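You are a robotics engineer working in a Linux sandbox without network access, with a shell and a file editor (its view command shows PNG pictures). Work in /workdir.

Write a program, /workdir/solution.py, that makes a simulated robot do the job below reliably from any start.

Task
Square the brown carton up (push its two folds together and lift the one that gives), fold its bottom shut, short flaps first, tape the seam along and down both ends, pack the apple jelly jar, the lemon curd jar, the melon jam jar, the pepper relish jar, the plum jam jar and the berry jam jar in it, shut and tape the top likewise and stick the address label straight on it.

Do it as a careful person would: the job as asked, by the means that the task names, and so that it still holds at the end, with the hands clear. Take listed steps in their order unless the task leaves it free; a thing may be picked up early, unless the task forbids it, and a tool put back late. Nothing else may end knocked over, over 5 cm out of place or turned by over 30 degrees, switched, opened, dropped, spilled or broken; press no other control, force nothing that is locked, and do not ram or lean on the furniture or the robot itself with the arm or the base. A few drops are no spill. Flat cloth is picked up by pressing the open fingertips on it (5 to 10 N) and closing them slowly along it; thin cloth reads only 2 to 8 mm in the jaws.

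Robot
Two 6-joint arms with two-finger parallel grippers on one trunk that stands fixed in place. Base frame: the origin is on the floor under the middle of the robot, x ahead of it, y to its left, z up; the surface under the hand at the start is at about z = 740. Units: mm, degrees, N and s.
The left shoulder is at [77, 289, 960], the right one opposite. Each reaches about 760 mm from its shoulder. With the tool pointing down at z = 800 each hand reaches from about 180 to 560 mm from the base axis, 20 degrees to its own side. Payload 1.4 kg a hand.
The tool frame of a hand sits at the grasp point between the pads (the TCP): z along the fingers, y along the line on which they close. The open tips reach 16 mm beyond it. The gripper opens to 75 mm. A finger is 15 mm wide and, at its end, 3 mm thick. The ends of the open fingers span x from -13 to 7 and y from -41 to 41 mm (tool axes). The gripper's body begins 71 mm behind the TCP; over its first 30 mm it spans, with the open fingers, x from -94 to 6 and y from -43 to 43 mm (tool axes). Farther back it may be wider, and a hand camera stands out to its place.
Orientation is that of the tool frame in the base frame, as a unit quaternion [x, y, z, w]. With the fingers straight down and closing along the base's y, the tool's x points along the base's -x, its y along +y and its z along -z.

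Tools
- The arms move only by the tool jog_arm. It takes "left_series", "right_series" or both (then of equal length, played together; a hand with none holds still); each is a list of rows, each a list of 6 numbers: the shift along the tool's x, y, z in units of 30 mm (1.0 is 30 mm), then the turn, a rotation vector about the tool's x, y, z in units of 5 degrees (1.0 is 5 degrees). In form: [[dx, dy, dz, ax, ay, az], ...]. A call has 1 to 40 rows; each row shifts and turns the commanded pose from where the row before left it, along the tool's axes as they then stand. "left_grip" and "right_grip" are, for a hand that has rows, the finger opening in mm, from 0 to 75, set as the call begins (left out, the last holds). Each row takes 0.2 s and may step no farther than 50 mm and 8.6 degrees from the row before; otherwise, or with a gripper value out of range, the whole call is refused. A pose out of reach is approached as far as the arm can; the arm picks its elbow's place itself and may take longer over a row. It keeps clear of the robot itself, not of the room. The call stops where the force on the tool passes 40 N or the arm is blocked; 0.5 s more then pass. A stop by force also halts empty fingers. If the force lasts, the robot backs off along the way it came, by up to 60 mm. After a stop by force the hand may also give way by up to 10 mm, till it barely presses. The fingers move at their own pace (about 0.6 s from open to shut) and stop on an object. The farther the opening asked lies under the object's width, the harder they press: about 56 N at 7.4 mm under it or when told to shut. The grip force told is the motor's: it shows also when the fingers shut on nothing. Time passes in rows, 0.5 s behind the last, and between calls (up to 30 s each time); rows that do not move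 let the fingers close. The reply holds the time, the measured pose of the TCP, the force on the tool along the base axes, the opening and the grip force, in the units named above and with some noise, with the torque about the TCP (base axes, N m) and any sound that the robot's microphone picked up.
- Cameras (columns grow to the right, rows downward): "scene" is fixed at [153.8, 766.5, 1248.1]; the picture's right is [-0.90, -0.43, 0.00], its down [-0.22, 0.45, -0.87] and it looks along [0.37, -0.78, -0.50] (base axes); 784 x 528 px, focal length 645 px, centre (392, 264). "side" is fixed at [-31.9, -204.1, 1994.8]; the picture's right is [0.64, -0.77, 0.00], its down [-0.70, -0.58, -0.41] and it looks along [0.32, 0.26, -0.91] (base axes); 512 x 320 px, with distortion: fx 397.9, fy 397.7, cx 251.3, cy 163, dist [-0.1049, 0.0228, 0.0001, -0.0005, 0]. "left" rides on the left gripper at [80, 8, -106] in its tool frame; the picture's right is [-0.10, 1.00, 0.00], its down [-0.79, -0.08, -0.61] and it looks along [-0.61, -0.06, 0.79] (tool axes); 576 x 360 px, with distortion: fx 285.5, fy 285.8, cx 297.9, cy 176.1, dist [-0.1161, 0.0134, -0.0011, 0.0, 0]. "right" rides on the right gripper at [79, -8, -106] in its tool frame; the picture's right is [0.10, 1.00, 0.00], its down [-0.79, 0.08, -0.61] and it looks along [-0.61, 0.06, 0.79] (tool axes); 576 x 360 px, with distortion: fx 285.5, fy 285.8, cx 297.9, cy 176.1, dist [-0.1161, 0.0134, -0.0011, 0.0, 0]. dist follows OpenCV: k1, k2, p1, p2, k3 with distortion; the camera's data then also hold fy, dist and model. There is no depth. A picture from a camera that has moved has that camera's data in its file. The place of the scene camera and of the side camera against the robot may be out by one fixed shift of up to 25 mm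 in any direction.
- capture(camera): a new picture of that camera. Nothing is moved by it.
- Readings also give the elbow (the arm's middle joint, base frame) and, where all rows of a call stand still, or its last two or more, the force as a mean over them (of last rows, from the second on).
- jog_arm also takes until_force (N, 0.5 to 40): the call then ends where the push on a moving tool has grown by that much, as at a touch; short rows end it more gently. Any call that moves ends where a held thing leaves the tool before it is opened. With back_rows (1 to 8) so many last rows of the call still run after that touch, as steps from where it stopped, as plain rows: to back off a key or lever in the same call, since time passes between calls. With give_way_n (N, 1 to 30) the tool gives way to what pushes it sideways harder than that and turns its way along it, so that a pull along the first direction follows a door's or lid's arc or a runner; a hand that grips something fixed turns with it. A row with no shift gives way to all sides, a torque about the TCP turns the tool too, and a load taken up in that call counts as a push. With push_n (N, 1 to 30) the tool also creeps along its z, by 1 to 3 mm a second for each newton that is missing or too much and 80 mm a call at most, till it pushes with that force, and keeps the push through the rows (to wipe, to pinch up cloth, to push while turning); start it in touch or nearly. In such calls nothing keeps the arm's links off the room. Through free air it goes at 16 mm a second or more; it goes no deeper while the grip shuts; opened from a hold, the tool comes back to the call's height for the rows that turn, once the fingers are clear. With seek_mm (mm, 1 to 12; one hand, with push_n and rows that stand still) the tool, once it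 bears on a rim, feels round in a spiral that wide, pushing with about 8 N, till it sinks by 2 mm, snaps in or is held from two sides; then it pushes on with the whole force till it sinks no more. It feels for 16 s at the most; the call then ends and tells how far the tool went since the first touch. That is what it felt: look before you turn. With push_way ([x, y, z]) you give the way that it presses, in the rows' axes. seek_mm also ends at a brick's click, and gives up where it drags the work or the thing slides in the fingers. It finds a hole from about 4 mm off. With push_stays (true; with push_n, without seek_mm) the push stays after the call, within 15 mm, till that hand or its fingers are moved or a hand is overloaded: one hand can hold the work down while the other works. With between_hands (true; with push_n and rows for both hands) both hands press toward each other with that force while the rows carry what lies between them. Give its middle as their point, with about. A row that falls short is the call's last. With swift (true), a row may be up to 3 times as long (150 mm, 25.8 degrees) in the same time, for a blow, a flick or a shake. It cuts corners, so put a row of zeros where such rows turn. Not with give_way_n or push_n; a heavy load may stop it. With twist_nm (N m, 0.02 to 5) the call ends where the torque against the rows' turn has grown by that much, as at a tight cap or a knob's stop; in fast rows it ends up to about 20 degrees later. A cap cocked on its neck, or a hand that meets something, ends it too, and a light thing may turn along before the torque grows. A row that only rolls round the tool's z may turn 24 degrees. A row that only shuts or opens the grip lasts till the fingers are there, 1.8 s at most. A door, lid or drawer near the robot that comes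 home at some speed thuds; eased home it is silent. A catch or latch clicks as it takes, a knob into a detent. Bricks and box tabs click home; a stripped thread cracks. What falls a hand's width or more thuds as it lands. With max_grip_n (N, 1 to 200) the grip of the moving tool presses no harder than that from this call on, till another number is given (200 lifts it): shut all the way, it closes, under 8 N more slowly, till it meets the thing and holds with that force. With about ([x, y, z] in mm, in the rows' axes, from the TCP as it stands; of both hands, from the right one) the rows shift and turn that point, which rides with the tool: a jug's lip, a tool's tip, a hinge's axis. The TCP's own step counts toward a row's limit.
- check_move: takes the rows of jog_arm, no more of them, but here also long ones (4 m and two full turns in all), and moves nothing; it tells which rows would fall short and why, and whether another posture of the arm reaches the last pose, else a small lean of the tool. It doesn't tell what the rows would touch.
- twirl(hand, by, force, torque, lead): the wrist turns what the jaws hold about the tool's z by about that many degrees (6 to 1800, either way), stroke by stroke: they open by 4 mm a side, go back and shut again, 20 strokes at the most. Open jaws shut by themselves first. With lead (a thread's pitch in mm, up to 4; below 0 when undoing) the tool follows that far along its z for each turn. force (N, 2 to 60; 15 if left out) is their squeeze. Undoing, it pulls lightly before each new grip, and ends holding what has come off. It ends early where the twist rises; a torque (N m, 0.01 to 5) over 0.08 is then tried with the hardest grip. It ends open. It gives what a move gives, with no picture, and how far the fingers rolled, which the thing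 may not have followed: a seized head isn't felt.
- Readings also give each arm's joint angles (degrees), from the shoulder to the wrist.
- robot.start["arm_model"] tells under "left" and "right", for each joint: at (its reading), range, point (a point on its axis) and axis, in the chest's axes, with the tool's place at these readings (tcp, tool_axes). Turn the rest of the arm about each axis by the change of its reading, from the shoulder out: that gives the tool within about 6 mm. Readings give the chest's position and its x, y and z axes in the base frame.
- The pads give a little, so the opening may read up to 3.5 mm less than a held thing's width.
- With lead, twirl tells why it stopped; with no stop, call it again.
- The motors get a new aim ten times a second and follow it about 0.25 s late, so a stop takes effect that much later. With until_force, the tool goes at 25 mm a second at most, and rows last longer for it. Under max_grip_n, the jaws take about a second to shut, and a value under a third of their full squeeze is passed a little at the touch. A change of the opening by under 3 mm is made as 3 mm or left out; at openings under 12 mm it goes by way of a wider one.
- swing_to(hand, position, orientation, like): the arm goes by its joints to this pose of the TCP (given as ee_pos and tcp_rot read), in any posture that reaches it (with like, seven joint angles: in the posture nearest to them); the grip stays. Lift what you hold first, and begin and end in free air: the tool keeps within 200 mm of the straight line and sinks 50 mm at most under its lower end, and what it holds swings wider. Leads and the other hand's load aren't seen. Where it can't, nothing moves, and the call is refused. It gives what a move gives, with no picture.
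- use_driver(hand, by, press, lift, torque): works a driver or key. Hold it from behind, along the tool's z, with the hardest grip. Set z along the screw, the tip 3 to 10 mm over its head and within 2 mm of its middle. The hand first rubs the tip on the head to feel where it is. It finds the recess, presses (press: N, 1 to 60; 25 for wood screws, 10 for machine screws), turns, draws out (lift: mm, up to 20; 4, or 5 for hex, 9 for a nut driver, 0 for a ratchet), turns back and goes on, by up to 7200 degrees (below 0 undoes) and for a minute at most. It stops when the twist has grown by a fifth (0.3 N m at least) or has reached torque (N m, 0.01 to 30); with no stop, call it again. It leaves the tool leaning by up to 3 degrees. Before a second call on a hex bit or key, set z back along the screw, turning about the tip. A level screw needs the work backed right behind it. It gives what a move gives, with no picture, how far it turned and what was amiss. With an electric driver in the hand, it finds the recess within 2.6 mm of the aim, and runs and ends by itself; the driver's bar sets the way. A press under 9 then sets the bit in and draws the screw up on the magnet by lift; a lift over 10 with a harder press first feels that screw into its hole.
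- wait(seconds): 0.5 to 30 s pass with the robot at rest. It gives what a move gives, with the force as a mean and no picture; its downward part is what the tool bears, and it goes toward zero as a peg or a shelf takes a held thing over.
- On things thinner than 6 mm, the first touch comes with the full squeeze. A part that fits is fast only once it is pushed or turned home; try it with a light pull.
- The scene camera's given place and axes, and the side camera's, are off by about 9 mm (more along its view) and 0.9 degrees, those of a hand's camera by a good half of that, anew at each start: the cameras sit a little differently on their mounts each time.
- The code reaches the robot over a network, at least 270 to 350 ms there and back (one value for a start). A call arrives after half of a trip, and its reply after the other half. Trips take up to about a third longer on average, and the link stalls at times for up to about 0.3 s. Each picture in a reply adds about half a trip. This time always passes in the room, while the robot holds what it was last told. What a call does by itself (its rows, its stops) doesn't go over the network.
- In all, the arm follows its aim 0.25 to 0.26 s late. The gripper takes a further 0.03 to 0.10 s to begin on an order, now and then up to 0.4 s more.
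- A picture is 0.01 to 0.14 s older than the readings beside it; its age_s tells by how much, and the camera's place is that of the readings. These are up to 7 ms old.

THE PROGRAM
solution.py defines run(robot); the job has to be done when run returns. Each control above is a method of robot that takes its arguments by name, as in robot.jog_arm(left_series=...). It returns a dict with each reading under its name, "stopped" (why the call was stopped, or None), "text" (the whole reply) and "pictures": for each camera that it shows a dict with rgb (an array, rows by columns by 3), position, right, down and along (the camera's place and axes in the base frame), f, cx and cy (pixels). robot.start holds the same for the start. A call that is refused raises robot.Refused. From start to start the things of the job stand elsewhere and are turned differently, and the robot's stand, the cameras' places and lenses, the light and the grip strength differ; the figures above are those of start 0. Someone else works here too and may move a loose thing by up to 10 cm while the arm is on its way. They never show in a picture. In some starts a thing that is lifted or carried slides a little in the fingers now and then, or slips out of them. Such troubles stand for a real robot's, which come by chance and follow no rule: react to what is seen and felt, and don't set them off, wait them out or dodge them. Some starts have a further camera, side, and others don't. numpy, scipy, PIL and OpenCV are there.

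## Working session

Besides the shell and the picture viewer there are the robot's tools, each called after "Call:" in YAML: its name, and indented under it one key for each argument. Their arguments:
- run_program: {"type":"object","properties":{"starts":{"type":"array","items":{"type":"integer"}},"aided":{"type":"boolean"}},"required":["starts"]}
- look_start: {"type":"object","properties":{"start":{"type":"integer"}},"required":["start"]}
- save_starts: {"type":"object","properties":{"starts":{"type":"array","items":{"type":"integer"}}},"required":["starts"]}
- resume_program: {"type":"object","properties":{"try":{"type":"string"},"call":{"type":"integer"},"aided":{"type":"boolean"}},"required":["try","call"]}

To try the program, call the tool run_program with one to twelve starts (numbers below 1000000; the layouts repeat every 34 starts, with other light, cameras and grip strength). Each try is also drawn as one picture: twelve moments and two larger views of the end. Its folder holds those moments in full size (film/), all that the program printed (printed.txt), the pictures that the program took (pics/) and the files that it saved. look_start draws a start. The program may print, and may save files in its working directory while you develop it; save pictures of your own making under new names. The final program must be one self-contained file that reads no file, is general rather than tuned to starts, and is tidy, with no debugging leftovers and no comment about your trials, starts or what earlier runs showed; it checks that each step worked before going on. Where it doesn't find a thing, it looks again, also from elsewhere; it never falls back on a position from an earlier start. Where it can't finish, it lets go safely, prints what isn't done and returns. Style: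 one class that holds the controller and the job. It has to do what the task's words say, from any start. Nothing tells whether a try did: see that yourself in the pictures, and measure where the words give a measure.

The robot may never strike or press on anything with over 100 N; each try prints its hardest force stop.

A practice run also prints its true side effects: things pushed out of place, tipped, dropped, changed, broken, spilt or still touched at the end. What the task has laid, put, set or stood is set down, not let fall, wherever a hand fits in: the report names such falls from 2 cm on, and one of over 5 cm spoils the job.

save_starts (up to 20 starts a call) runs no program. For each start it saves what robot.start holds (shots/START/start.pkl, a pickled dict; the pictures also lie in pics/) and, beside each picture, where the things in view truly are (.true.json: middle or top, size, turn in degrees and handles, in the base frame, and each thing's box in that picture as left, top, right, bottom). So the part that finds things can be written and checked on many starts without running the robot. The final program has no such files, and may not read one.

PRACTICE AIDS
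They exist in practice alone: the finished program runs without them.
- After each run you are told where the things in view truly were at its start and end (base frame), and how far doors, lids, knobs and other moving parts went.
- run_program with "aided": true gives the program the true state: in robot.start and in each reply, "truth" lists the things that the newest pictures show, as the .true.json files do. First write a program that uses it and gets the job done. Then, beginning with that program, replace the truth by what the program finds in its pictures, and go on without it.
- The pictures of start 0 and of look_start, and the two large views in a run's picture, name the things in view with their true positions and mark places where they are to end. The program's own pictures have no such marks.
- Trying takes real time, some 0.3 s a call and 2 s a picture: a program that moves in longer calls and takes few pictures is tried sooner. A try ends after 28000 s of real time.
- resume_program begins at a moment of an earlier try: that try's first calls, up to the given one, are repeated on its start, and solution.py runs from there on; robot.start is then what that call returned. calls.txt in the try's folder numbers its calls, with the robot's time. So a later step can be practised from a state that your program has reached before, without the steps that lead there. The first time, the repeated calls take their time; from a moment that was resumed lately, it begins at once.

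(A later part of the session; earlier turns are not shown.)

```bash
cd /workdir; cat src/36_vision* src/38_kinds* src/39_poses*
```

```text
# ---------------------------------------------------------------- pictures

# A picture freed of distortion, with its camera's pose, focal length and centre, the balls of the
# arms that may hide things in it, what the camera's pose is reckoned from, and its tones so far.
View = namedtuple("View", "camera rgb p R f centre arms state tones")


def white_balance(rgb):
    """Gains that make a picture's many greyish pixels grey."""
    colours = log_colours(rgb)[:, ::4, ::4].reshape(3, -1).T
    colours = colours[(colours.min(1) > 3.3) & (colours.max(1) < 5.4)]
    chroma, cast = colours - colours.mean(1, keepdims=True), np.zeros(3)
    for width in (0.15, 0.1, 0.08, 0.08):
        cast = np.average(chroma, axis=0, weights=np.exp(-((chroma - cast) ** 2).sum(1) / (2 * width ** 2)))
    return np.exp(-cast * (1, 0.4, 1))


def rectified(picture, gains):
    f, centre = float(picture["f"]), vec(picture["cx"], picture["cy"])
    rgb = np.clip(picture["rgb"] * gains, 0, 255).round().astype(np.uint8, order="C")
    if picture.get("dist") is not None:
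        lens, plain = (vec([f, 0, centre[0]], [0, fy, centre[1]], [0, 0, 1]) for fy in (picture.get("fy", f), f))
        maps = cv2.initUndistortRectifyMap(lens, vec(*picture["dist"]), None, plain, rgb.shape[1::-1], cv2.CV_32FC1)
        rgb = cv2.remap(rgb, *maps, cv2.INTER_CUBIC, borderMode=cv2.BORDER_REPLICATE)
    return rgb, f, centre


def camera_pose(picture):
    axes = np.column_stack([picture[name] for name in ("right", "down", "along")])
    return vec(*picture["position"]), Rotation.from_matrix(axes).as_matrix()


def project(view, points):
    local = ((points - view.p).reshape(-1, 3) @ view.R).reshape(np.shape(points))
    return local[..., :2] / np.maximum(local[..., 2:], 1.0) * view.f + view.centre


def sample(image, pixels):
    spots = np.clip(pixels, -9, 9999).reshape(-1, pixels.shape[-2], 2).astype(np.float32)
    values = cv2.remap(image, spots, None, cv2.INTER_LINEAR, borderMode=cv2.BORDER_REPLICATE)
    return values.reshape(pixels.shape[:-1] + image.shape[2:])


def visible(view, points):
    """Which points lie in the picture and are not hidden by an arm."""
    pixels = project(view, points)
    inside = ((pixels > 4) & (pixels < np.array(view.rgb.shape[1::-1]) - 5)).all(1)
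    rays, to = unit(points - view.p), view.arms[:, :3] - view.p
    depth = rays @ to.T
    hidden = ((to * to).sum(1) - depth ** 2 < view.arms[:, 3] ** 2) & (depth > 0)
    return inside & ~(hidden & (depth < np.linalg.norm(points - view.p, axis=1)[:, None])).any(1)


def ramp(value, low, high):
    return np.clip((value - low) / (high - low), 0, 1).astype(np.float32)


def log_colours(rgb):
    return np.moveaxis(np.log(cv2.GaussianBlur(rgb.astype(np.float32), (0, 0), 0.8) + 6), 2, 0)


# Tones tell for each pixel, from 0 to 1, how much it looks like the inside of an outline.

def card_tone(rgb):
    r, g, b = log_colours(rgb)
    return ramp(r - g + (g - b) / 2, 0.12, 0.32)


def lit_card_tone(rgb):
    return card_tone(rgb) * ramp(rgb[..., 0] - rgb[..., 2].astype(float), 20, 40)


def pale_tone(rgb):
    colours = log_colours(rgb)
    return ramp(colours.max(0) - colours.min(0), 0.6, 0.3)


def white_tone(rgb):
    darkest = log_colours(rgb).min(0)
    return ramp(darkest - ndimage.maximum_filter(darkest, 31), -0.42, -0.22) * ramp(darkest, 4.2, 4.6)


def red_tone(rgb):
    r, g, b = log_colours(rgb)
    return ramp(r - g - np.maximum(g - b, 0), 0.08, 0.3)


def green_tone(rgb):
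    r, g, b = log_colours(rgb)
    return ramp(g - (2 * r + b) / 3, 0.04, 0.1)


def tone_at(view, tone, pixels):
    if tone not in view.tones:
        view.tones[tone] = np.uint8(tone(view.rgb) * 255)
    return sample(view.tones[tone], pixels) / np.float32(255)


def outline(shape, view):
    """The points of a shape that make its outline in a view, and their outward directions."""
    if not shape.blocks:
        index, outward = np.arange(len(shape.points)), np.cross(shape.along, Z)
        return index, outward
    index = np.tile(np.arange(len(shape.points)), 2)
    outward = np.cross(shape.along, unit(shape.points - view.p))
    outward = np.vstack([outward, -outward]) / (np.linalg.norm(outward, axis=1)[index, None] + 1e-6)
    for by, wanted in ((0.4, False), (-2.5, True), (3, False), (7, False)):
        keep = hits(view.p, shape.points[index] + by * outward, shape.blocks) == wanted
        index, outward = index[keep], outward[keep]
    return index, outward


def search(views, tone, shape, pivot, reach, step, turns=(0,)):
    """How well a shape's outline fits the pictures at each shift and turn about a pivot: the share
    of it that has the right tones on its two sides, and the x, y and turn for each of these."""
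    xs, ys = (np.arange(-r, r + step / 2, step) for r in np.broadcast_to(reach, 2))
    shifts = np.stack(np.meshgrid(xs, ys, [0], indexing="ij"), -1).reshape(-1, 1, 3)
    score, count = np.zeros((2, len(turns), len(shifts)))
    for view in views:
        index, outward = outline(shape, view)
        thin = slice(None, None, 1 + len(index) // 60)
        points, outward = shape.points[index][thin], outward[thin]
        rows, columns = np.mgrid[:view.rgb.shape[0]:6, :view.rgb.shape[1]:6]
        rays = np.column_stack([np.column_stack([columns.ravel(), rows.ravel()]) - view.centre, np.full(rows.size, view.f)])
        clear = visible(view, view.p + unit(rays) @ view.R.T * np.linalg.norm(pivot - view.p))
        clear = np.pad(clear.reshape(rows.shape)[1:-1, 1:-1], 1).astype(np.float32)
        for k, angle in enumerate(turns if len(points) else ()):
            inner, outer = (project(view, (points + outward * by - pivot) @ rz(angle).T + pivot + shifts)
                            for by in (-0.7 * step - 1, 0.7 * step + 1))
            seen = np.minimum(sample(clear, inner / 6), sample(clear, outer / 6))
            score[k] += (seen * tone_at(view, tone, inner) * (1 - tone_at(view, tone, outer))).mean(1)
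            count[k] += seen.mean(1)
    places = np.stack(np.meshgrid(turns, xs, ys, indexing="ij"), -1)[..., [1, 2, 0]]
    return (score / (count + 0.15 * len(views) ** 0.5)).reshape(places.shape[:3]), places


def peaks(score, places, count):
    """The best places of a search that are not next to a better one, with their scores."""
    tops = (score == ndimage.maximum_filter(score, 5)) & (score > 0)
    order = np.argsort(-score[tops])[:count]
    return list(zip(places[tops][order], score[tops][order]))


def snap(view, tone, shape, reach):
    """Find the edges near a shape's outline: the points' numbers, the edge's pixel and normal for
    each of them, and how many points were looked for."""
    index, outward = outline(shape, view)
    keep = visible(view, shape.points[index])
    index, outward = index[keep], outward[keep]
    if not len(index):
        return index, np.zeros((0, 2)), np.zeros((0, 2)), 0
    points = shape.points[index]
    pixels = project(view, points)
    normals = unit((project(view, points + shape.along[index]) - pixels)[:, ::-1] * (1, -1) + 1e-9)
    normals *= np.sign(((project(view, points + outward) - pixels) * normals).sum(1))[:, None]
    steps = np.arange(-reach - 4, reach + 4.1, 0.5)
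    across = pixels[:, None] + steps[:, None] * normals[:, None]
    inside = ndimage.uniform_filter1d(tone_at(view, tone, across), 5, axis=1)
    colour = np.mean([sample(view.rgb, across + normals[:, None, ::-1] * (by, -by)) for by in (-1, 0, 1)], axis=0)
    colour = ndimage.gaussian_filter1d(np.sqrt(colour + 4), 1.2, axis=1)
    slope = np.linalg.norm(colour[:, 10:-6] - colour[:, 6:-10], axis=2)
    gate = np.maximum(inside[:, 3:-13] - inside[:, 13:-3], 0)
    crest = slope == ndimage.maximum_filter1d(slope, 3, axis=1)
    best = (crest * gate * np.sqrt(slope) * np.exp(-(steps[8:-8] / reach) ** 2 / 2))[:, 1:-1].argmax(1) + 1
    rows = np.arange(len(index))
    a, b, c = (slope[rows, best + k] for k in (-1, 0, 1))
    offset = steps[8:-8][best] + np.clip((a - c) / np.minimum(a - 2 * b + c, -1e-6), -1, 1) / 4
    found = (gate[rows, best] > 0.3) & crest[rows, best]
    return index[found], (pixels + offset[:, None] * normals)[found], normals[found], len(index)


def misfit(view, points, edges):
    """By how many pixels the points of a shape miss the edges that were found for them."""
    index, pixels, normals, _ = edges
    return ((project(view, points[index]) - pixels) * normals).sum(1)


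def finger_shift(views, edges):
    """How many pixels a finger lies from where its edges are expected in all pictures of its hand."""
    slopes = np.array([np.gradient(cv2.GaussianBlur(np.sqrt(view.rgb.astype(np.float32)), (0, 0), 0.8), axis=(1, 0))
                       for view in views])
    across = [np.tensordot(unit((b - a)[::-1] * (1, -1)), slopes, (0, 1)) for a, b in edges]
    strengths = [np.median(np.linalg.norm(slope, axis=-1), axis=0).astype(np.float32) for slope in across]
    best = np.zeros(2)
    for steps in (np.arange(-30, 31), np.arange(-1.5, 1.6, 0.125)):
        shifts = best + vec(*product(steps, steps))
        best = shifts[np.prod([sample(strength, np.linspace(a, b, 20) + shifts[:, None]).mean(1)
                               for strength, (a, b) in zip(strengths, edges)], axis=0).argmax()]
    return best


def colours_at(views, points):
    return np.vstack([sample(view.rgb, project(view, points))[visible(view, points)] for view in views])


def adjust(misses, values, mean, spread, scale, rounds=2):
    """The values that make the misses small, with little heed to those far beyond scale, and
    that keep within their spread of their mean."""
    free = np.flatnonzero(spread)
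    values = np.array(values, float)
    for _ in range(rounds):
        now = misses(values)
        slopes = np.array([(misses(values + 0.01 * spread[k] * (np.arange(len(values)) == k)) - now) * 100
                           for k in free]).T
        away, step = (values - mean)[free] / spread[free], np.zeros(len(free))
        for tolerance in (3 * scale, 2 * scale, scale, scale, scale):
            weighted = slopes.T / (tolerance ** 2 + (now + slopes @ step) ** 2)
            step = -np.linalg.solve(weighted @ slopes + np.eye(len(free)), weighted @ now + away)
        values[free] += step * spread[free]
    return values


def fit(views, tone, model, values, spread, reaches=(10, 6, 4, 3), slack=1.0):
    """Fit a shape, made by model from values, to the edges in pictures, each of which may be
    `slack` pixels out. Gives the values and the share of the outline that was found."""
    count = len(values)
    mean = values = np.r_[values, np.zeros(2 * len(views))]
    spread = np.r_[spread, np.full(2 * len(views), slack)]
    shape_for = lru_cache(32)(lambda *v: model(vec(*v)))
    for reach in reaches:
        shape, shifts = shape_for(*values[:count]), values[count:].reshape(-1, 2)
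        edges = [snap(view._replace(centre=view.centre + shift), tone, shape, reach) for view, shift in zip(views, shifts)]

        def misses(values):
            points = shape_for(*values[:count]).points
            return np.concatenate([misfit(view._replace(centre=view.centre + shift), points, found) / 2
                                   for view, shift, found in zip(views, values[count:].reshape(-1, 2), edges)])
        values = adjust(misses, values, mean, spread, max(reach / 10, 0.4), rounds=1)
    return values[:count], (np.abs(misses(values)) < 0.9).sum() / (sum(e[3] for e in edges) + 5)


# A kind of thing at x = y = yaw = 0: what is looked for in pictures, the tone inside that, and the
# blocks that the arms keep clear of.
Kind = namedtuple("Kind", "shape tone solid")

JAR_HUES = {"apple jelly": 112, "lemon curd": 48, "melon jam": 21, "pepper relish": 1, "plum jam": 277, "berry jam": 225}
JAR = Kind(circle(Z * JAR_TOP, 16), pale_tone, drum(Z * (TABLE + JAR_TOP) / 2, 24.5, (JAR_TOP - TABLE) / 2))
GUN_MIDDLE = TABLE + 29
HANDLE = Block(vec(-92, -17, GUN_MIDDLE), np.eye(3), vec(59, 11, 20))
HUB = vec(33, 8, TABLE + 54.5)
KINDS = {
    **dict.fromkeys(JAR_HUES, JAR),
    "flat": Kind(FLAT_OUTLINE, lit_card_tone, (standing((0, 0), 0, (253, 363, 13)),)),
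    "gun": Kind(joined(block_shape([HANDLE], 10), circle(HUB, 36)._replace(blocks=drum(HUB, 36, 0.05, 12))), red_tone,
                (HANDLE, standing((33, 8), 0, (105, 105, 58)), standing((112, -28), -42, (100, 50, 58)))),
    "label": Kind(rectangle(Z * LABEL_HEIGHT, LABEL_SIZE), white_tone,
                  (standing((26, 0), 0, (120, 120, 75)), Block(Z * LABEL_HEIGHT, np.eye(3), vec(57, 38, 1)))),
    "leaflet": Kind(line(vec(0, -210, TABLE), vec(0, 210, TABLE)), green_tone,
                    (Block(vec(68, 0, TABLE + 133), ry(27), vec(6, 220, 155)), standing((120, 0), 0, (200, 440, 30)))),
    "table edge": Kind(line(vec(0, 420, TABLE), vec(0, -180, TABLE)), green_tone, ()),
    "clutter": Kind(None, None, (standing((500, 100), 0, (660, 1200, 95)), standing((800, 100), 0, (320, 1200, 290)))),
}


# ---------------------------------------------------------------- how the hands meet the things

PAD = vec(-3, 0, 0)
NIP = vec(-3, 0, 8)
KNUCKLE = vec(-3, 0, 13)
ROLLER = vec(141.5, -50.5, GUN_MIDDLE)
ON_TOP, ON_END = LONG_HINGE + 13.5, LONG / 2 + 16  # the roller's axis on the shut carton, from the carton's middle
ASIDE = -420.0  # jars wait to the right of this y
# The hand on the gun's handle, in the gun's axes: as it can be taken where it lies, and as it is used.
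GUN_CARRY = Way(vec(-70, -17, GUN_MIDDLE - 4), DOWN)
GUN_USE = Way(vec(-65, -17, GUN_MIDDLE - 8), ry(-15) @ DOWN @ rz(180))
GUN_BALLS = vec([-135, -17, 0, 22], [-45, -17, 0, 22], [105, -25, 0, 28], [141, -50, -14, 15], [141, -50, 14, 15],
                *[(33 + 30 * cos(a), 8 + 30 * sin(a), 0, 29) for a in range(0, 360, 60)]) + (0, 0, GUN_MIDDLE, 0)
# Where the jars go: along the carton, the TCP's place across it, the hand's tilt along and across it,
# and the height at which the jar is held.
Slot = namedtuple("Slot", "along across tilt side hold")
SLOTS = [Slot(along, across, tilt, side, hold) for along, tilt, hold in ((-73, 40, 772), (68, 3, 780), (-5, 0, 778))
         for across, side in ((-23, -13), (28, 18))]


def raised(way, by):
    return way._replace(p=way.p + Z * by, force=NONE)


def backed(way, by):
    return way._replace(p=way.p - way.R[:, 2] * by, force=NONE)


def over(way, share=1.0):
    """Above and behind a way point, where the hand's camera sees what the hand is going for."""
    return raised(backed(way, 40 * share), 40 * share)


def heading(carton):
    """The azimuth of the direction across the carton's length."""
    return atan(carton.axes[0, 0], -carton.axes[1, 0])


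def within(carton, along, across, up):
    return carton.centre + carton.axes @ vec(along, across, up)


def aimed(azimuth, tilt, x):
    """The axes of a tool that is tilted toward an azimuth, with its x as near as may be to a direction."""
    z = lean(azimuth, tilt)[:, 2]
    return frame(z, cross(z, x))


def sheared(carton, corner):
    """The carton with another corner angle and its front wall where it was."""
    shift = vec(cos(corner) - cos(carton.corner), sin(corner) - sin(carton.corner), 0) * SHORT / 2
    return carton._replace(centre=within(carton, *shift), corner=corner)


def folded(carton, flap, fold):
    return carton._replace(upper=np.where(np.arange(4) == flap, fold, carton.upper))


def at_fold(hand, flat, inward, height, tilt=18, force=NONE):
    """Shut fingers beside a fold of the flat carton, some way inward of it."""
    side = SIDE[hand]
    R = rz(flat[2]) @ rx(-side * tilt) @ ry(-np.interp(flat[0], (400, 520), (0, 25))) @ DOWN
    point = vec(*flat[:2], TABLE + height) + rz(flat[2]) @ Y * side * ((LONG + SHORT) / 2 - inward)
    return place(point, R, rz(flat[2]) @ force)


def opening_shift(flat):
    """How far the carton slides to the right as it opens, to stay within the right hand's reach."""
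    return np.clip(flat[1] - 70, 0, 150)


def opening_ways(flat, corner, squeeze=0, felt=None):
    """Both hands at the folds of the carton opened that far; felt tells where they met the folds."""
    (left, left_up), (right, right_up) = ((felt or {}).get(hand, (-6, 3)) for hand in HANDS)
    shift, climb = np.interp(corner, (55, 90), (0, opening_shift(flat))), np.interp(corner, (45, 58), (0, 12))
    rise = (SHORT - 2) * sin(corner) - np.interp(corner, (50, 90), (0, 14))
    return {"left": at_fold("left", flat, left + shift + climb * cos(corner) / max(sin(corner), 0.5), left_up + climb,
                            np.interp(corner, (60, 90), (18, 34)), -squeeze * Y),
            "right": at_fold("right", flat, right - shift + SHORT * (1 - cos(corner)), right_up + rise,
                             np.interp(corner, (50, 90), (18, 28)), squeeze * Y)}


def opened(flat):
    """The lying carton as it springs back after the opening."""
    return resting(sheared(flat_carton(*(flat - opening_shift(flat) * Y)), 58))


def on_flap(carton, flap, fold, azimuth, tilt, up=62, along=0, off=0, push=0, extra=NONE):
    """Shut fingertips on an upper flap: the left hand's on the left or back one, else the right hand's."""
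    (middle, out, level), (e, _, a) = walls(carton)[flap], carton.axes.T
    side = 1 if flap in (LEFT, BACK) else -1
    rising, inward = a * cos(fold) - out * sin(fold), -out * cos(fold) - a * sin(fold)
    hinge = middle + a * (SHORT_HINGE, LONG_HINGE)[flap // 2] + level * along
    R = aimed(heading(carton) - side * azimuth, tilt, -side * e if flap > RIGHT else out)
    return place(hinge + rising * up - inward * (9 + off), R, inward * push + extra, KNUCKLE)


def nip_front(hand, carton):
    """The fingers about the top of the front flap, on the hand's own side."""
    (middle, _, e), (_, n, a) = walls(carton)[FRONT], carton.axes.T
    side = SIDE[hand]
    R = turn(-side * 18 * n) @ frame(-a, side * n)
    return place(middle - e * side * 72 + a * (LONG_HINGE + FLAP - 22), R, at=NIP)


def nip_upper(carton, bend=0):
    """The right hand's fingers about the flap of the wall that is uppermost in the lying carton."""
    (middle, _, e), (_, n, a) = walls(carton)[BACK], carton.axes.T
    R = turn(-bend * e) @ turn(30 * n) @ frame(-a, -n)
    return place(middle - e * 30 + a * (LONG_HINGE + FLAP - 22), R, at=NIP)


def nip_back(carton, fold):
    """The left hand's fingers about the left end of the back flap."""
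    e, n, a = carton.axes.T
    rising = a * cos(fold) - n * sin(fold)
    z = e * cos(22) - rising * sin(22)
    return place(within(carton, -90, (SHORT + CARD) / 2, LONG_HINGE) + rising * 50, frame(z, cross(rising, z)), at=NIP)


def on_short_flaps(carton, height, along=0, push=0):
    """The right hand's open fingers, one on each short flap."""
    e, _, a = carton.axes.T
    return place(within(carton, along, -25, SHORT_HINGE + 2 + height), turn(20 * e) @ frame(-a, -e), -a * push)


def on_long_flaps(carton, height, push=0):
    """The right hand's open fingers, one on each long flap."""
    R = lean(heading(carton) + 90, 45)
    return place(within(carton, 85, 0, LONG_HINGE + 2 + height), R, -Z * push)


def on_front_edge(carton, height, force=NONE):
    """The right hand's shut fingers on the shut carton, laid low to leave the seam free."""
    return place(within(carton, -5, -57, LONG_HINGE + 2.5 + height), lean(heading(carton) - 12, 73, -100), force)


def on_gun(gun, grasp):
    return Way(vec(*gun[:2], 0) + rz(gun[2]) @ grasp.p, rz(gun[2]) @ grasp.R)


def rolling(carton, along, up, slope, force=NONE, across=0):
    """The left hand with the gun's roller at a place of the carton and its nose sloping to the right."""
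    e, _, a = carton.axes.T
    nose, keel = e * sin(slope) - a * cos(slope), e * cos(slope) + a * sin(slope)
    R = np.column_stack([nose, keel, cross(nose, keel)]) @ GUN_USE.R
    return place(within(carton, along, across, up), R, carton.axes @ force, GUN_USE.R.T @ (ROLLER - GUN_USE.p))


def clasp(hand, pivot, azimuth, roll, off=0, push=0):
    """Open fingertips against the end wall on the hand's side, rolled about the carton's length."""
    inward, under = rz(azimuth) @ -Y * SIDE[hand], rz(azimuth) @ ry(-roll) @ -Z
    z, x = inward * cos(12) + under * sin(12), under * cos(12) - inward * sin(12)
    return place(pivot - inward * (LONG / 2 + CARD + off), frame(z, cross(z, x)), inward * push, (-8, 0, 16))


def in_carton(carton, along, across, height, tilt, side=0):
    """The right hand with a jar in the open carton."""
    R = turn(side * carton.axes[:, 0]) @ lean(heading(carton) + 90, tilt)
    return place(vec(*within(carton, along, across, 0)[:2], height), R, at=PAD)


def into_slot(carton, slot):
    """The way down to a jar's slot, with the wrist and the camera clear of the flaps."""
    entry, tilt = min(slot.along, 30) + 15 * (slot.along < -30), max(slot.tilt, 15)
    return [in_carton(carton, entry, 0, 975, tilt), in_carton(carton, entry, 0, 935, tilt),
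            in_carton(carton, slot.along, 0, 850, slot.tilt),
            *(in_carton(carton, slot.along, slot.across, slot.hold + up, slot.tilt, slot.side) for up in (38, 12))]


def level_hand(point, azimuth):
    """The right hand nearly level, with its fingers one above the other."""
    return place(point, lean(azimuth, 57, 90))
```

```bash
cd /workdir; cat src/40_motion* src/50_seeing*
```

```text
class Packer:
    """The controller of both arms and the packing job."""

    class Failed(Exception):
        """A step that could not be done."""

    def __init__(self, robot):
        self.robot = robot
        self.reading = robot.start
        self.error = {h: np.zeros(len(ARM_SPREAD)) for h in HANDS}
        self.error["scene"] = np.zeros(6)
        self.load = {h: (0.0, NONE) for h in HANDS}
        self.sense = {h: np.zeros(6) for h in HANDS}
        self.trim = {h: np.zeros(6) for h in HANDS}
        self.holding = None
        self.carried = {h: np.zeros((0, 4)) for h in HANDS}
        self.places, self.parking, self.packed = {"clutter": NONE}, {}, []
        self.carton = self.gun_home = None
        self.gains = {camera: white_balance(robot.start["pictures"][camera]["rgb"]) for camera in self.error}
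        self.aim, self.meant, self.way, self.seat = {}, {}, {}, {}
        for hand in HANDS:
            self.resync(hand)
            (p, R), (eye, axes) = self.pose(hand), camera_pose(robot.start["pictures"][hand])
            self.seat[hand] = (R.T @ (eye - p), R.T @ axes)

    def note(self, *words):
        pass

    def require(self, condition, otherwise):
        if not condition:
            raise self.Failed(otherwise)

    # ------------------------------------------------------------ where the hands are

    def joints(self, hand):
        R = Rotation.from_quat(self.reading[hand + "_tcp_rot"]).as_matrix()
        return inverse(hand, np.array(self.reading[hand + "_ee_pos"]), R)[0]

    def opening(self, hand):
        return self.reading[hand + "_opening"]

    def burden(self, hand, q, force=NONE, at=TIP):
        """Joint torques for what the hand carries and for the force that it exerts."""
        weight, centre = self.load[hand]
        return torques(hand, q, weight * Z, centre) + torques(hand, q, force, at)

    def links(self, hand, q):
        """The angles of the links when the motors read q."""
        way = self.way.get(hand, Way(NONE, DOWN))
        return q + droop(hand, q, self.burden(hand, q, way.force, way.at)) - PLAY * self.sense[hand]

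    def pose(self, hand):
        """The TCP's true pose, as far as it is known."""
        return true_pose(hand, self.links(hand, self.joints(hand)), self.error[hand])

    def point(self, hand, at=TIP):
        p, R = self.pose(hand)
        return p + R @ at

    def resync(self, hand):
        """After a call that fell short the arm's aim is where it stands."""
        self.aim[hand] = self.meant[hand] = self.joints(hand)
        self.trim[hand] = np.zeros(6)
        self.way.pop(hand, None)
        self.way[hand] = Way(*self.pose(hand))

    def solve(self, hand, way):
        """The joint readings at which the hand truly is at a way point."""
        q = true_inverse(hand, way.p, way.R, self.error[hand])
        return q - droop(hand, q, self.burden(hand, q, way.force, way.at))

    # ------------------------------------------------------------ moving

    def aims_along(self, hand, ways):
        """Joint aims that make up for the arm's give and friction along a path."""
        aims = []
        for way in ways:
            q = self.solve(hand, way)
            step = (q - self.meant[hand]) / 0.25
            self.sense[hand] = np.clip(self.sense[hand] + step, -1, 1)
            self.meant[hand], self.way[hand] = q, way
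            lead = GIVE * self.burden(hand, q, way.force, way.at) + (FRICTION + PLAY) * self.sense[hand]
            aims.append(np.clip(q + lead + self.trim[hand], LOW + 0.5, HIGH - 0.5))
        return aims

    def rows(self, hand, start, aims):
        p, R = forward(hand, start)
        rows = []
        for q in aims:
            p1, R1 = forward(hand, q)
            rows.append(np.r_[R.T @ (p1 - p) / 30, turn_of(R.T @ R1) / 5])
            p, R = p1, R1
        return np.array(rows)

    def play(self, aims, grip=None, rest=1):
        """Run series of joint aims; fails where the robot stops short."""
        series = {h: [self.aim[h]] for h in aims}
        for k in range(max(len(a) for a in aims.values()) + rest):
            goal = {h: a[min(k, len(a) - 1)] for h, a in aims.items()}
            sizes = np.array([self.rows(h, series[h][-1], [goal[h]])[0] for h in aims])
            shift, swing = np.linalg.norm(sizes.reshape(-1, 2, 3), axis=2).max(0) * (30, 5)
            count = 1 + int(max(shift / 45, swing / 8))
            for h in aims:
                series[h] += list(np.linspace(series[h][-1], goal[h], count + 1)[1:])
        for first in range(1, min(map(len, series.values())), 40):
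            call = {h + "_grip": float(opening) for h, opening in (grip or {}).items()}
            for h in aims:
                part = series[h][first:first + 40]
                call[h + "_series"] = self.rows(h, self.aim[h], part).tolist()
                self.aim[h] = part[-1]
            self.reading = self.robot.jog_arm(**call)
            why = self.reading["stopped"] or ""
            if "held thing left" in why and not self.holding:
                first += int(re.search(r"row (\d+)", why)[1]) - 1
                self.aim.update({h: self.joints(h) for h in aims})
                return self.play({h: series[h][first:] for h in aims}, grip, 0)
            if why or "out of reach" in self.reading["text"]:
                for h in aims:
                    self.resync(h)
                raise self.Failed(why or "a place was out of reach")

    def move(self, paths, step=20, swing=5, **options):
        """Take one hand or both along straight pieces through way points, in step."""
        fine = {h: [self.way[h]] for h in paths}
        for k in range(max(len(p) for p in paths.values())):
            legs = {h: (fine[h][-1], p[min(k, len(p) - 1)]) for h, p in paths.items()}
            count = 1 + int(max(max(np.linalg.norm(b.p - a.p) / step,
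                                    np.linalg.norm(turn_of(a.R.T @ b.R)) / swing,
                                    np.linalg.norm(b.force - a.force) / 3) for a, b in legs.values()))
            for h, (a, b) in legs.items():
                fine[h] += [blend(a, b, (i + 1) / count) for i in range(count)]
        self.play({h: self.aims_along(h, fine[h][1:]) for h in paths}, **options)

    def settle(self, *hands):
        """Bring hands in free air the last millimetres to their way points."""
        for _ in range(2):
            aims = {}
            for h in hands:
                if np.linalg.norm(self.miss(h)) < 1.5:
                    continue
                short = np.clip(self.meant[h] + PLAY * self.sense[h] - self.joints(h), -5, 5)
                short[np.abs(short) < 0.12] = 0
                sense = np.where(short == 0, self.sense[h], np.sign(short))
                self.trim[h] = np.clip(self.trim[h] + 0.4 * short, -3, 3)
                aims[h] = [self.aim[h] + short + 0.8 * FRICTION * (sense - self.sense[h])]
                self.sense[h] = sense
            if not aims:
                break
            self.play(aims, rest=2)

    def go(self, hand, *ways, grip=None, exact=False, **options):
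        self.move({hand: ways}, grip=None if grip is None else {hand: grip}, rest=2 if exact else 1, **options)
        if exact:
            self.settle(hand)

    def grip(self, hand, opening):
        self.play({hand: [self.aim[hand]]}, grip={hand: opening}, rest=3)
        return self.opening(hand)

    def rest(self, hand):
        self.play({hand: [self.aim[hand]]}, rest=1)

    def shifted(self, hand, by):
        return self.way[hand]._replace(p=self.way[hand].p + by, force=NONE)

    def miss(self, hand):
        """From where the hand is meant to be to where it is."""
        way = self.way[hand]
        return self.point(hand, way.at) - way.p - way.R @ way.at

    def feel(self, ways, tries=2):
        """Press hands on surfaces with their way points' forces; gives how far beyond these the surfaces lie."""
        depths = dict.fromkeys(ways, 0.0)
        for _ in range(tries):
            self.move({h: [w._replace(p=w.p + unit(w.force) * depths[h])] for h, w in ways.items()}, step=5, rest=2)
            depths = {h: depths[h] + self.miss(h) @ unit(w.force) for h, w in ways.items()}
        return depths

    # ------------------------------------------------------------ keeping clear

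    def posture(self, hand):
        return inverse(hand, *self.way[hand][:2])[0]

    def balls(self, hand, opening=None):
        opening = self.opening(hand) if opening is None else opening
        return np.vstack([hand_balls(hand, opening), self.carried[hand]])

    def obstacles(self, but=()):
        things = {name: placed_blocks(KINDS[name].solid, vec(x, y, 0), rz(yaw)) for name, (x, y, yaw) in self.places.items()}
        things.update(table=[TABLE_TOP], carton=carton_blocks(self.carton) if self.carton else [])
        return stacked(ROBOT_BODY + [b for name, blocks in things.items() if name not in but for b in blocks])

    def clearance(self, hand, opening=None, but=()):
        """A function that tells how far a posture of the arm keeps from everything else."""
        other = OTHER[hand]
        balls, beside = self.balls(hand, opening), arm_balls(other, self.posture(other), self.balls(other))
        blocks = self.obstacles([*but, self.holding])

        def clearance(q):
            arm = arm_balls(hand, q, balls)
            return min(np.inf if other in but else gap(arm, beside),
                       gap(arm[:len(balls)], arm[-4:]), block_gap(arm[:-3], blocks))
        return clearance

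    def room(self, hand, opening, but=()):
        """A function that tells how much room, in reach and among things, a hand has at way points."""
        clearance = self.clearance(hand, opening, [*but, OTHER[hand]])

        def room(*ways):
            postures, margins = zip(*(inverse(hand, way.p, way.R) for way in ways))
            reach = min(margins)
            return min(CLEAR, 2 * reach, *(map(clearance, postures) if reach > 0 else ())) + min(reach, 30) / 20
        return room

    def room_for(self, blocks, but=()):
        """How far blocks on the table keep from the things there."""
        points = block_shape(blocks, 40).points
        return min(CLEAR, block_gap(np.column_stack([points, 0 * points[:, 0]]), self.obstacles([*but, "table"])))

    def travel(self, hand, way, grip=None, exact=False):
        """Take a hand to a way point round whatever is known to be in the way."""
        goal, margin = inverse(hand, way.p, way.R)
        self.require(margin > -5, f"the {hand} hand cannot reach its place")
        above = [inverse(hand, w.p + Z * up - w.R[:, 2] * back, w.R) for w in (self.way[hand], way)
                  for up, back in ((40, 0), (90, 0), (150, 0), (220, 0), (0, 50), (40, 50), (90, 100))]
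        clearance = self.clearance(hand, max(self.opening(hand), grip or 0))
        path = route(self.posture(hand), goal, clearance, [q for q, left in above if left > -20])
        self.require(path is not None, f"there is no free way for the {hand} hand")
        ways = []
        for a, b in zip(path, path[1:]):
            count = 1 + int(np.abs(b - a) @ vec(1, 1, 1, 0.6, 0.6, 0.6) / 8)
            ways += [Way(*forward(hand, q)) for q in np.linspace(a, b, count + 1)[[*range(1, count + 1), count]]]
        self.play({hand: self.aims_along(hand, ways[:-2] + [way])}, rest=2 if exact else 1,
                  grip=None if grip is None else {hand: grip})
        if exact:
            self.settle(hand)


    # ------------------------------------------------------------ seeing

    def view_of(self, camera, picture):
        """A picture as a view; a hand's camera is placed by the arm's joints."""
        rgb, f, centre = rectified(picture, self.gains[camera])
        p, R = camera_pose(picture)
        arms = np.vstack([arm_balls(h, self.posture(h), self.balls(h)) for h in HANDS])
        if camera in HANDS:
            seat, seat_axes = self.seat[camera]
            state = self.links(camera, inverse(camera, p - R @ seat_axes.T @ seat, R @ seat_axes.T)[0])
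        else:
            state = (p, R)
        view = self.located(View(camera, rgb, p, R, f, centre, arms, state, {}), self.error)
        if camera in HANDS:
            own = moved(self.balls(camera), *true_pose(camera, state, self.error[camera]))
            other = OTHER[camera]
            arms = np.vstack([own, arm_balls(other, self.posture(other), self.balls(other))])
        return view._replace(arms=arms[np.linalg.norm(arms[:, :3] - view.p, axis=1) > arms[:, 3] + 32])

    def located(self, view, error):
        """A view with its camera where the errors put it."""
        if view.camera in HANDS:
            (p, R), (seat, seat_axes) = true_pose(view.camera, view.state, error[view.camera]), self.seat[view.camera]
            mount = error[view.camera][MOUNT]
            return view._replace(p=p + R @ (seat + mount[:3]), R=R @ turn(mount[3:]) @ seat_axes)
        (p, R), off = view.state, error[view.camera]
        return view._replace(p=p + off[:3], R=turn(off[3:]) @ R)

    def look(self, *cameras):
        return [self.view_of(c, self.robot.capture(camera=c)["pictures"][c]) for c in cameras]

    def viewpoints(self, hand, target, distances):
        """Free way points from which a hand's camera sees a target past the fingers, with their postures."""
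        seat, seat_axes = self.seat[hand]
        sight, clearance = seat_axes @ unit(vec(0, -0.2, 1)), self.clearance(hand)
        for azimuth, tilt, roll, distance in product(range(-180, 180, 20), (0.01, 15, 30, 45), range(-180, 180, 30), distances):
            R = lean(azimuth, tilt, roll)
            way = Way(target - R @ (seat + sight * distance), R)
            if (R @ sight)[2] < -0.65:
                q, margin = inverse(hand, way.p, R)
                if margin > 8 and clearance(q) > CLEAR:
                    yield way, q

    def park(self, *hands):
        for hand in hands:
            self.travel(hand, self.parking[hand])

    def choose_parking(self, scene):
        """Places for idle hands from which they hide little of the table from the scene camera."""
        spots = vec(*product(range(300, 601, 50), range(-200, 301, 50), (760, 860)))
        for hand in HANDS:
            ways = [Way(shoulder(hand) + rz(azimuth * SIDE[hand]) @ vec(out, 0, up), lean(azimuth * SIDE[hand], tilt))
                    for azimuth in (10, 30, 50, 75) for out, up, tilt in ((260, 30, 0), (300, 110, 25), (320, 220, 55))]
            seen = [visible(scene._replace(arms=arm_balls(hand, inverse(hand, *way[:2])[0], self.balls(hand))), spots).mean()
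                    for way in ways]
            self.parking[hand] = ways[np.argmax(seen + np.linspace(0.05, 0, len(ways)))]

    def tour(self, hand, target, count):
        """Pictures of a target from postures that differ as much as may be."""
        ways, postures = zip(*self.viewpoints(hand, target, (290, 360, 440)))
        postures = np.array(postures) * (1.5, 1.5, 1.5, 1, 1, 0.5)
        chosen = [np.linalg.norm(postures - postures.mean(0), axis=1).argmin()]
        while len(chosen) < count:
            chosen.append(np.linalg.norm(postures[:, None] - postures[chosen], axis=2).min(1).argmax())
        views, last = [], chosen[0]
        while chosen:
            last = chosen.pop(np.linalg.norm(postures[chosen] - postures[last], axis=1).argmin())
            self.travel(hand, ways[last], grip=75)
            self.rest(hand)
            views += self.look(hand)
        self.park(hand)
        return views

    def inspect(self, hand, target, distance=330, rank=0):
        """A picture of a target, from above if that can be had; rank picks other viewpoints."""
        now = self.posture(hand)
        sight = self.seat[hand][1][:, 2]
        ways = sorted(self.viewpoints(hand, target, (distance, 1.25 * distance, 1.6 * distance)), key=lambda w:
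                      np.linalg.norm(w[1] - now) / 2 + 150 * (w[0].R @ sight)[2] + np.linalg.norm(w[0].p - target) / 3)
        if not ways:
            return []
        self.travel(hand, ways[rank * 7 % len(ways)][0])
        self.rest(hand)
        return self.look(hand)

    # ------------------------------------------------------------ finding things

    def candidates(self, name, views, near, reach, step, turns=(0,), count=1):
        """The likeliest places (x, y, yaw) of a thing around a place, each with its score."""
        shape, tone, _ = KINDS[name]
        found = peaks(*search(views, tone, placed(shape, *near),
                              vec(*near[:2], TABLE + 40), reach, step, turns), count)
        return [(near + change, score) for change, score in found]

    def refined(self, name, views, rough):
        """A thing's place fitted to its edges, and the share of them that was found."""
        shape, tone, _ = KINDS[name]
        points = placed(shape, *rough).points
        views = sorted(views, key=lambda v: -visible(v, points).mean() * unit(v.p - points[0])[2] / np.linalg.norm(v.p - points[0]))
        return fit(views[:6], tone, lambda v: placed(shape, *v), rough,
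                   (10, 10, 0 if name in JAR_HUES else 5), (6, 4, 3), slack=1.5)

    def find(self, name, views, near, reach, turns=(0,), step=6, least=0.3):
        """Look for a thing in pictures and note its place; False if it is not there."""
        for rough, score in self.candidates(name, views, near, reach, step, turns):
            where, share = self.refined(name, views, rough)
            self.note(name, score, share)
            if score > least and share > least / 1.5:
                self.places[name] = where
                return True
        return False

    def find_jars(self, views, near, reach):
        """Look for jars, told apart by their lids, and note their places; gives the names of those seen."""
        seen = {}
        for rough, score in self.candidates("apple jelly", views, vec(*near[:2], 0), reach, 4, count=9):
            where, share = self.refined("apple jelly", views, rough)
            lid = colours_at(views, circle(vec(*where[:2], JAR_TOP), 20.5).points)
            self.note('jar', score, share)
            if score > 0.25 and share > 0.3 and len(lid):
                hue, saturation, _ = cv2.cvtColor(np.float32(lid[None] / 255), cv2.COLOR_RGB2HSV)[0].T
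                votes = {name: np.mean((abs(wrap(hue - own)) < 14) & (saturation > 0.15)) for name, own in JAR_HUES.items()}
                name = max(votes, key=votes.get)
                if votes[name] > 0.5:
                    seen.setdefault(name, where)
        self.places.update(seen)
        return set(seen)

    # ------------------------------------------------------------ calibrating

    def flat_edges(self, view):
        """The flat carton's edges in a picture whose camera may be some degrees out."""
        tone, rough = lit_card_tone, self.places["flat"]
        start = [*self.candidates("flat", [view], rough, 70, 10, np.arange(-15, 16, 3)), (rough, 0)][0][0]

        def model(v):
            return posed(FLAT_OUTLINE._replace(points=FLAT_OUTLINE.points - Z * TABLE),
                         vec(v[0], v[1], TABLE + v[3]), turn((v[4], v[5], 0)) @ rz(v[2]))
        values, share = fit([view], tone, model, np.r_[start, NONE], (25, 25, 4, 15, 3, 3), (16, 10, 6, 4, 3), 0)
        return [(view, {"flat": snap(view, tone, model(values), 3)})] if share > 0.5 else []

    def edges_in(self, views, names, reach):
        """For each view the edges near where these things are expected."""
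        shapes = {name: placed(KINDS[name].shape, *self.places[name]) for name in names}
        return [(view, {name: snap(self.located(view, self.error), KINDS[name].tone, shapes[name], reach)
                        for name in names}) for view in views]

    def bundle(self, sightings, tips):
        """Fit the errors of arms and cameras, and the things' places, to the edges and fingertips seen."""
        names = list(sightings[0][1])
        start = {**self.error, **{name: self.places[name] for name in names}}
        ends = np.cumsum([len(part) for part in start.values()])[:-1]

        def misses(values):
            trial = dict(zip(start, np.split(values, ends)))
            points = {name: KINDS[name].shape.points @ rz(trial[name][2]).T + (*trial[name][:2], 0) for name in names}
            out = []
            for view, edges in sightings:
                view = self.located(view, trial)
                out += [misfit(view, points[name], edges[name]) / 3 for name in names]
            for hand, (view, pixels) in tips.items():
                p, R = true_pose(hand, view.state, trial[hand])
                out += [(project(self.located(view, trial), p + FINGERS[:, 0, 1] @ R.T) - pixels).ravel() / 3] * 20
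            return np.concatenate(out)
        values = np.concatenate(list(start.values()))
        mean = np.concatenate([part * (name in names) for name, part in start.items()])
        spread = np.concatenate([ARM_SPREAD, ARM_SPREAD, SCENE_SPREAD] + [(90, 90, 20)] * len(names))
        for scale in (1.5, 0.5, 0.25):
            values = adjust(misses, values, mean, spread, scale, rounds=1)
        for name, part in zip(start, np.split(values, ends)):
            (self.places if name in names else self.error)[name] = part
        self.way = {hand: Way(*self.pose(hand)) for hand in HANDS}
        return np.mean(np.abs(misses(values)) < 0.5)

    def calibrate(self, views, rough):
        """Find the arms' errors and the flat carton from the hands' pictures of it; gives the fingertips' pixels."""
        found = self.candidates("flat", views[::2], rough, 120, 20, np.arange(-90, 90, 7.5))
        self.require(found, "the flat carton is not to be seen")
        self.places["flat"] = found[0][0]
        tips = {}
        for hand in HANDS:
            own = [view for view in views if view.camera == hand]
            expected = project(own[0]._replace(p=self.seat[hand][0], R=self.seat[hand][1]), FINGERS)
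            tips[hand] = own[0], np.array([edges[0, 1] + finger_shift(own, edges) for edges in expected])
        sightings = sum((self.flat_edges(view) for view in views), [])
        self.require(len(sightings) > len(views) / 2, "the flat carton's edges are not clear")
        self.bundle(sightings, tips)
        views, flat = [self.located(view, self.error) for view in views], self.places["flat"]
        self.places["flat"] = min((flat, flat + (0, 0, 180)),
                                  key=lambda turned: colours_at(views, placed(FLAT_SLITS, *turned).points).mean())
        self.require(self.bundle(self.edges_in(views, ["flat"], 6), tips) > 0.7, "the pictures of the carton disagree")
        return tips

    def align_scene(self, scene, names):
        """Shift the scene camera so that it sees things about where the hands found them."""
        scene = self.located(scene, self.error)
        results = [search([scene], KINDS[name].tone, placed(KINDS[name].shape, *self.places[name]),
                          vec(*self.places[name][:2], TABLE), 72, 6) for name in names]
        total = sum(ndimage.maximum_filter(score, (1, 3, 3)) + score for score, _ in results)
        self.error["scene"][:2] -= results[0][1].reshape(-1, 3)[total.argmax(), :2]

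    def tours(self):
        """Both hands' pictures of the flat carton, taken while it lay still."""
        for _ in range(3):
            before = self.look("scene")[0]
            found = self.candidates("flat", [before], vec(450, 130, 0), (220, 240), 20, np.arange(-90, 90, 7.5))
            self.require(found, "the flat carton is not to be seen")
            rough = found[0][0]
            views = [view for hand in HANDS for view in self.tour(hand, vec(rough[0], rough[1] + 30 * SIDE[hand] - 30, TABLE), 9)]
            after = self.look("scene")[0]
            spots = vec(*product(range(-240, 241, 4), range(-240, 241, 4), [TABLE + 10])) + (*rough[:2], 0)
            pixels = project(after, spots[visible(after, spots)])
            if np.mean(abs(tone_at(after, lit_card_tone, pixels) - tone_at(before, lit_card_tone, pixels)) > 0.6) < 0.012:
                return views, after, rough
        raise self.Failed("the carton does not lie still")

    def survey(self):
        """Calibrate arms and cameras and find everything on the table."""
        self.choose_parking(self.view_of("scene", self.robot.start["pictures"]["scene"]))
        self.park(*HANDS)
        views, scene, rough = self.tours()
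        tips = self.calibrate(views, rough)
        views = [self.located(view, self.error) for view in views]
        turns = np.arange(-40, 41, 8)
        for rank in range(4):
            for hand, targets in (("right", ((340, -170), (600, -140))), ("left", ((640, 40), (490, 420)))):
                views += sum((self.inspect(hand, vec(*target, TABLE + 40), rank=rank) for target in targets), [])
                self.park(hand)
            self.find("table edge", views, vec(270, 0, 0), (150, 0), least=0.1)
            self.find("leaflet", views, vec(770, 130, 0), (180, 200), turns[2:-2], 14)
            self.find("gun", views, vec(520, 430, 0), (220, 200), turns, 12)
            self.find("label", views, vec(640, -150, 0), (200, 180), turns, 8)
            self.find_jars(views, (500, -50), 340)
            missing = [name for name in KINDS if name not in self.places]
            if not missing:
                break
        self.require(not missing, "not found: " + ", ".join(missing))
        names = ["flat", "gun", "label", *JAR_HUES]
        self.align_scene(scene, names)
        for reach in (7, 3):
            self.bundle(self.edges_in(views + [scene], names, reach), tips)
        del self.places["clutter"]
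```

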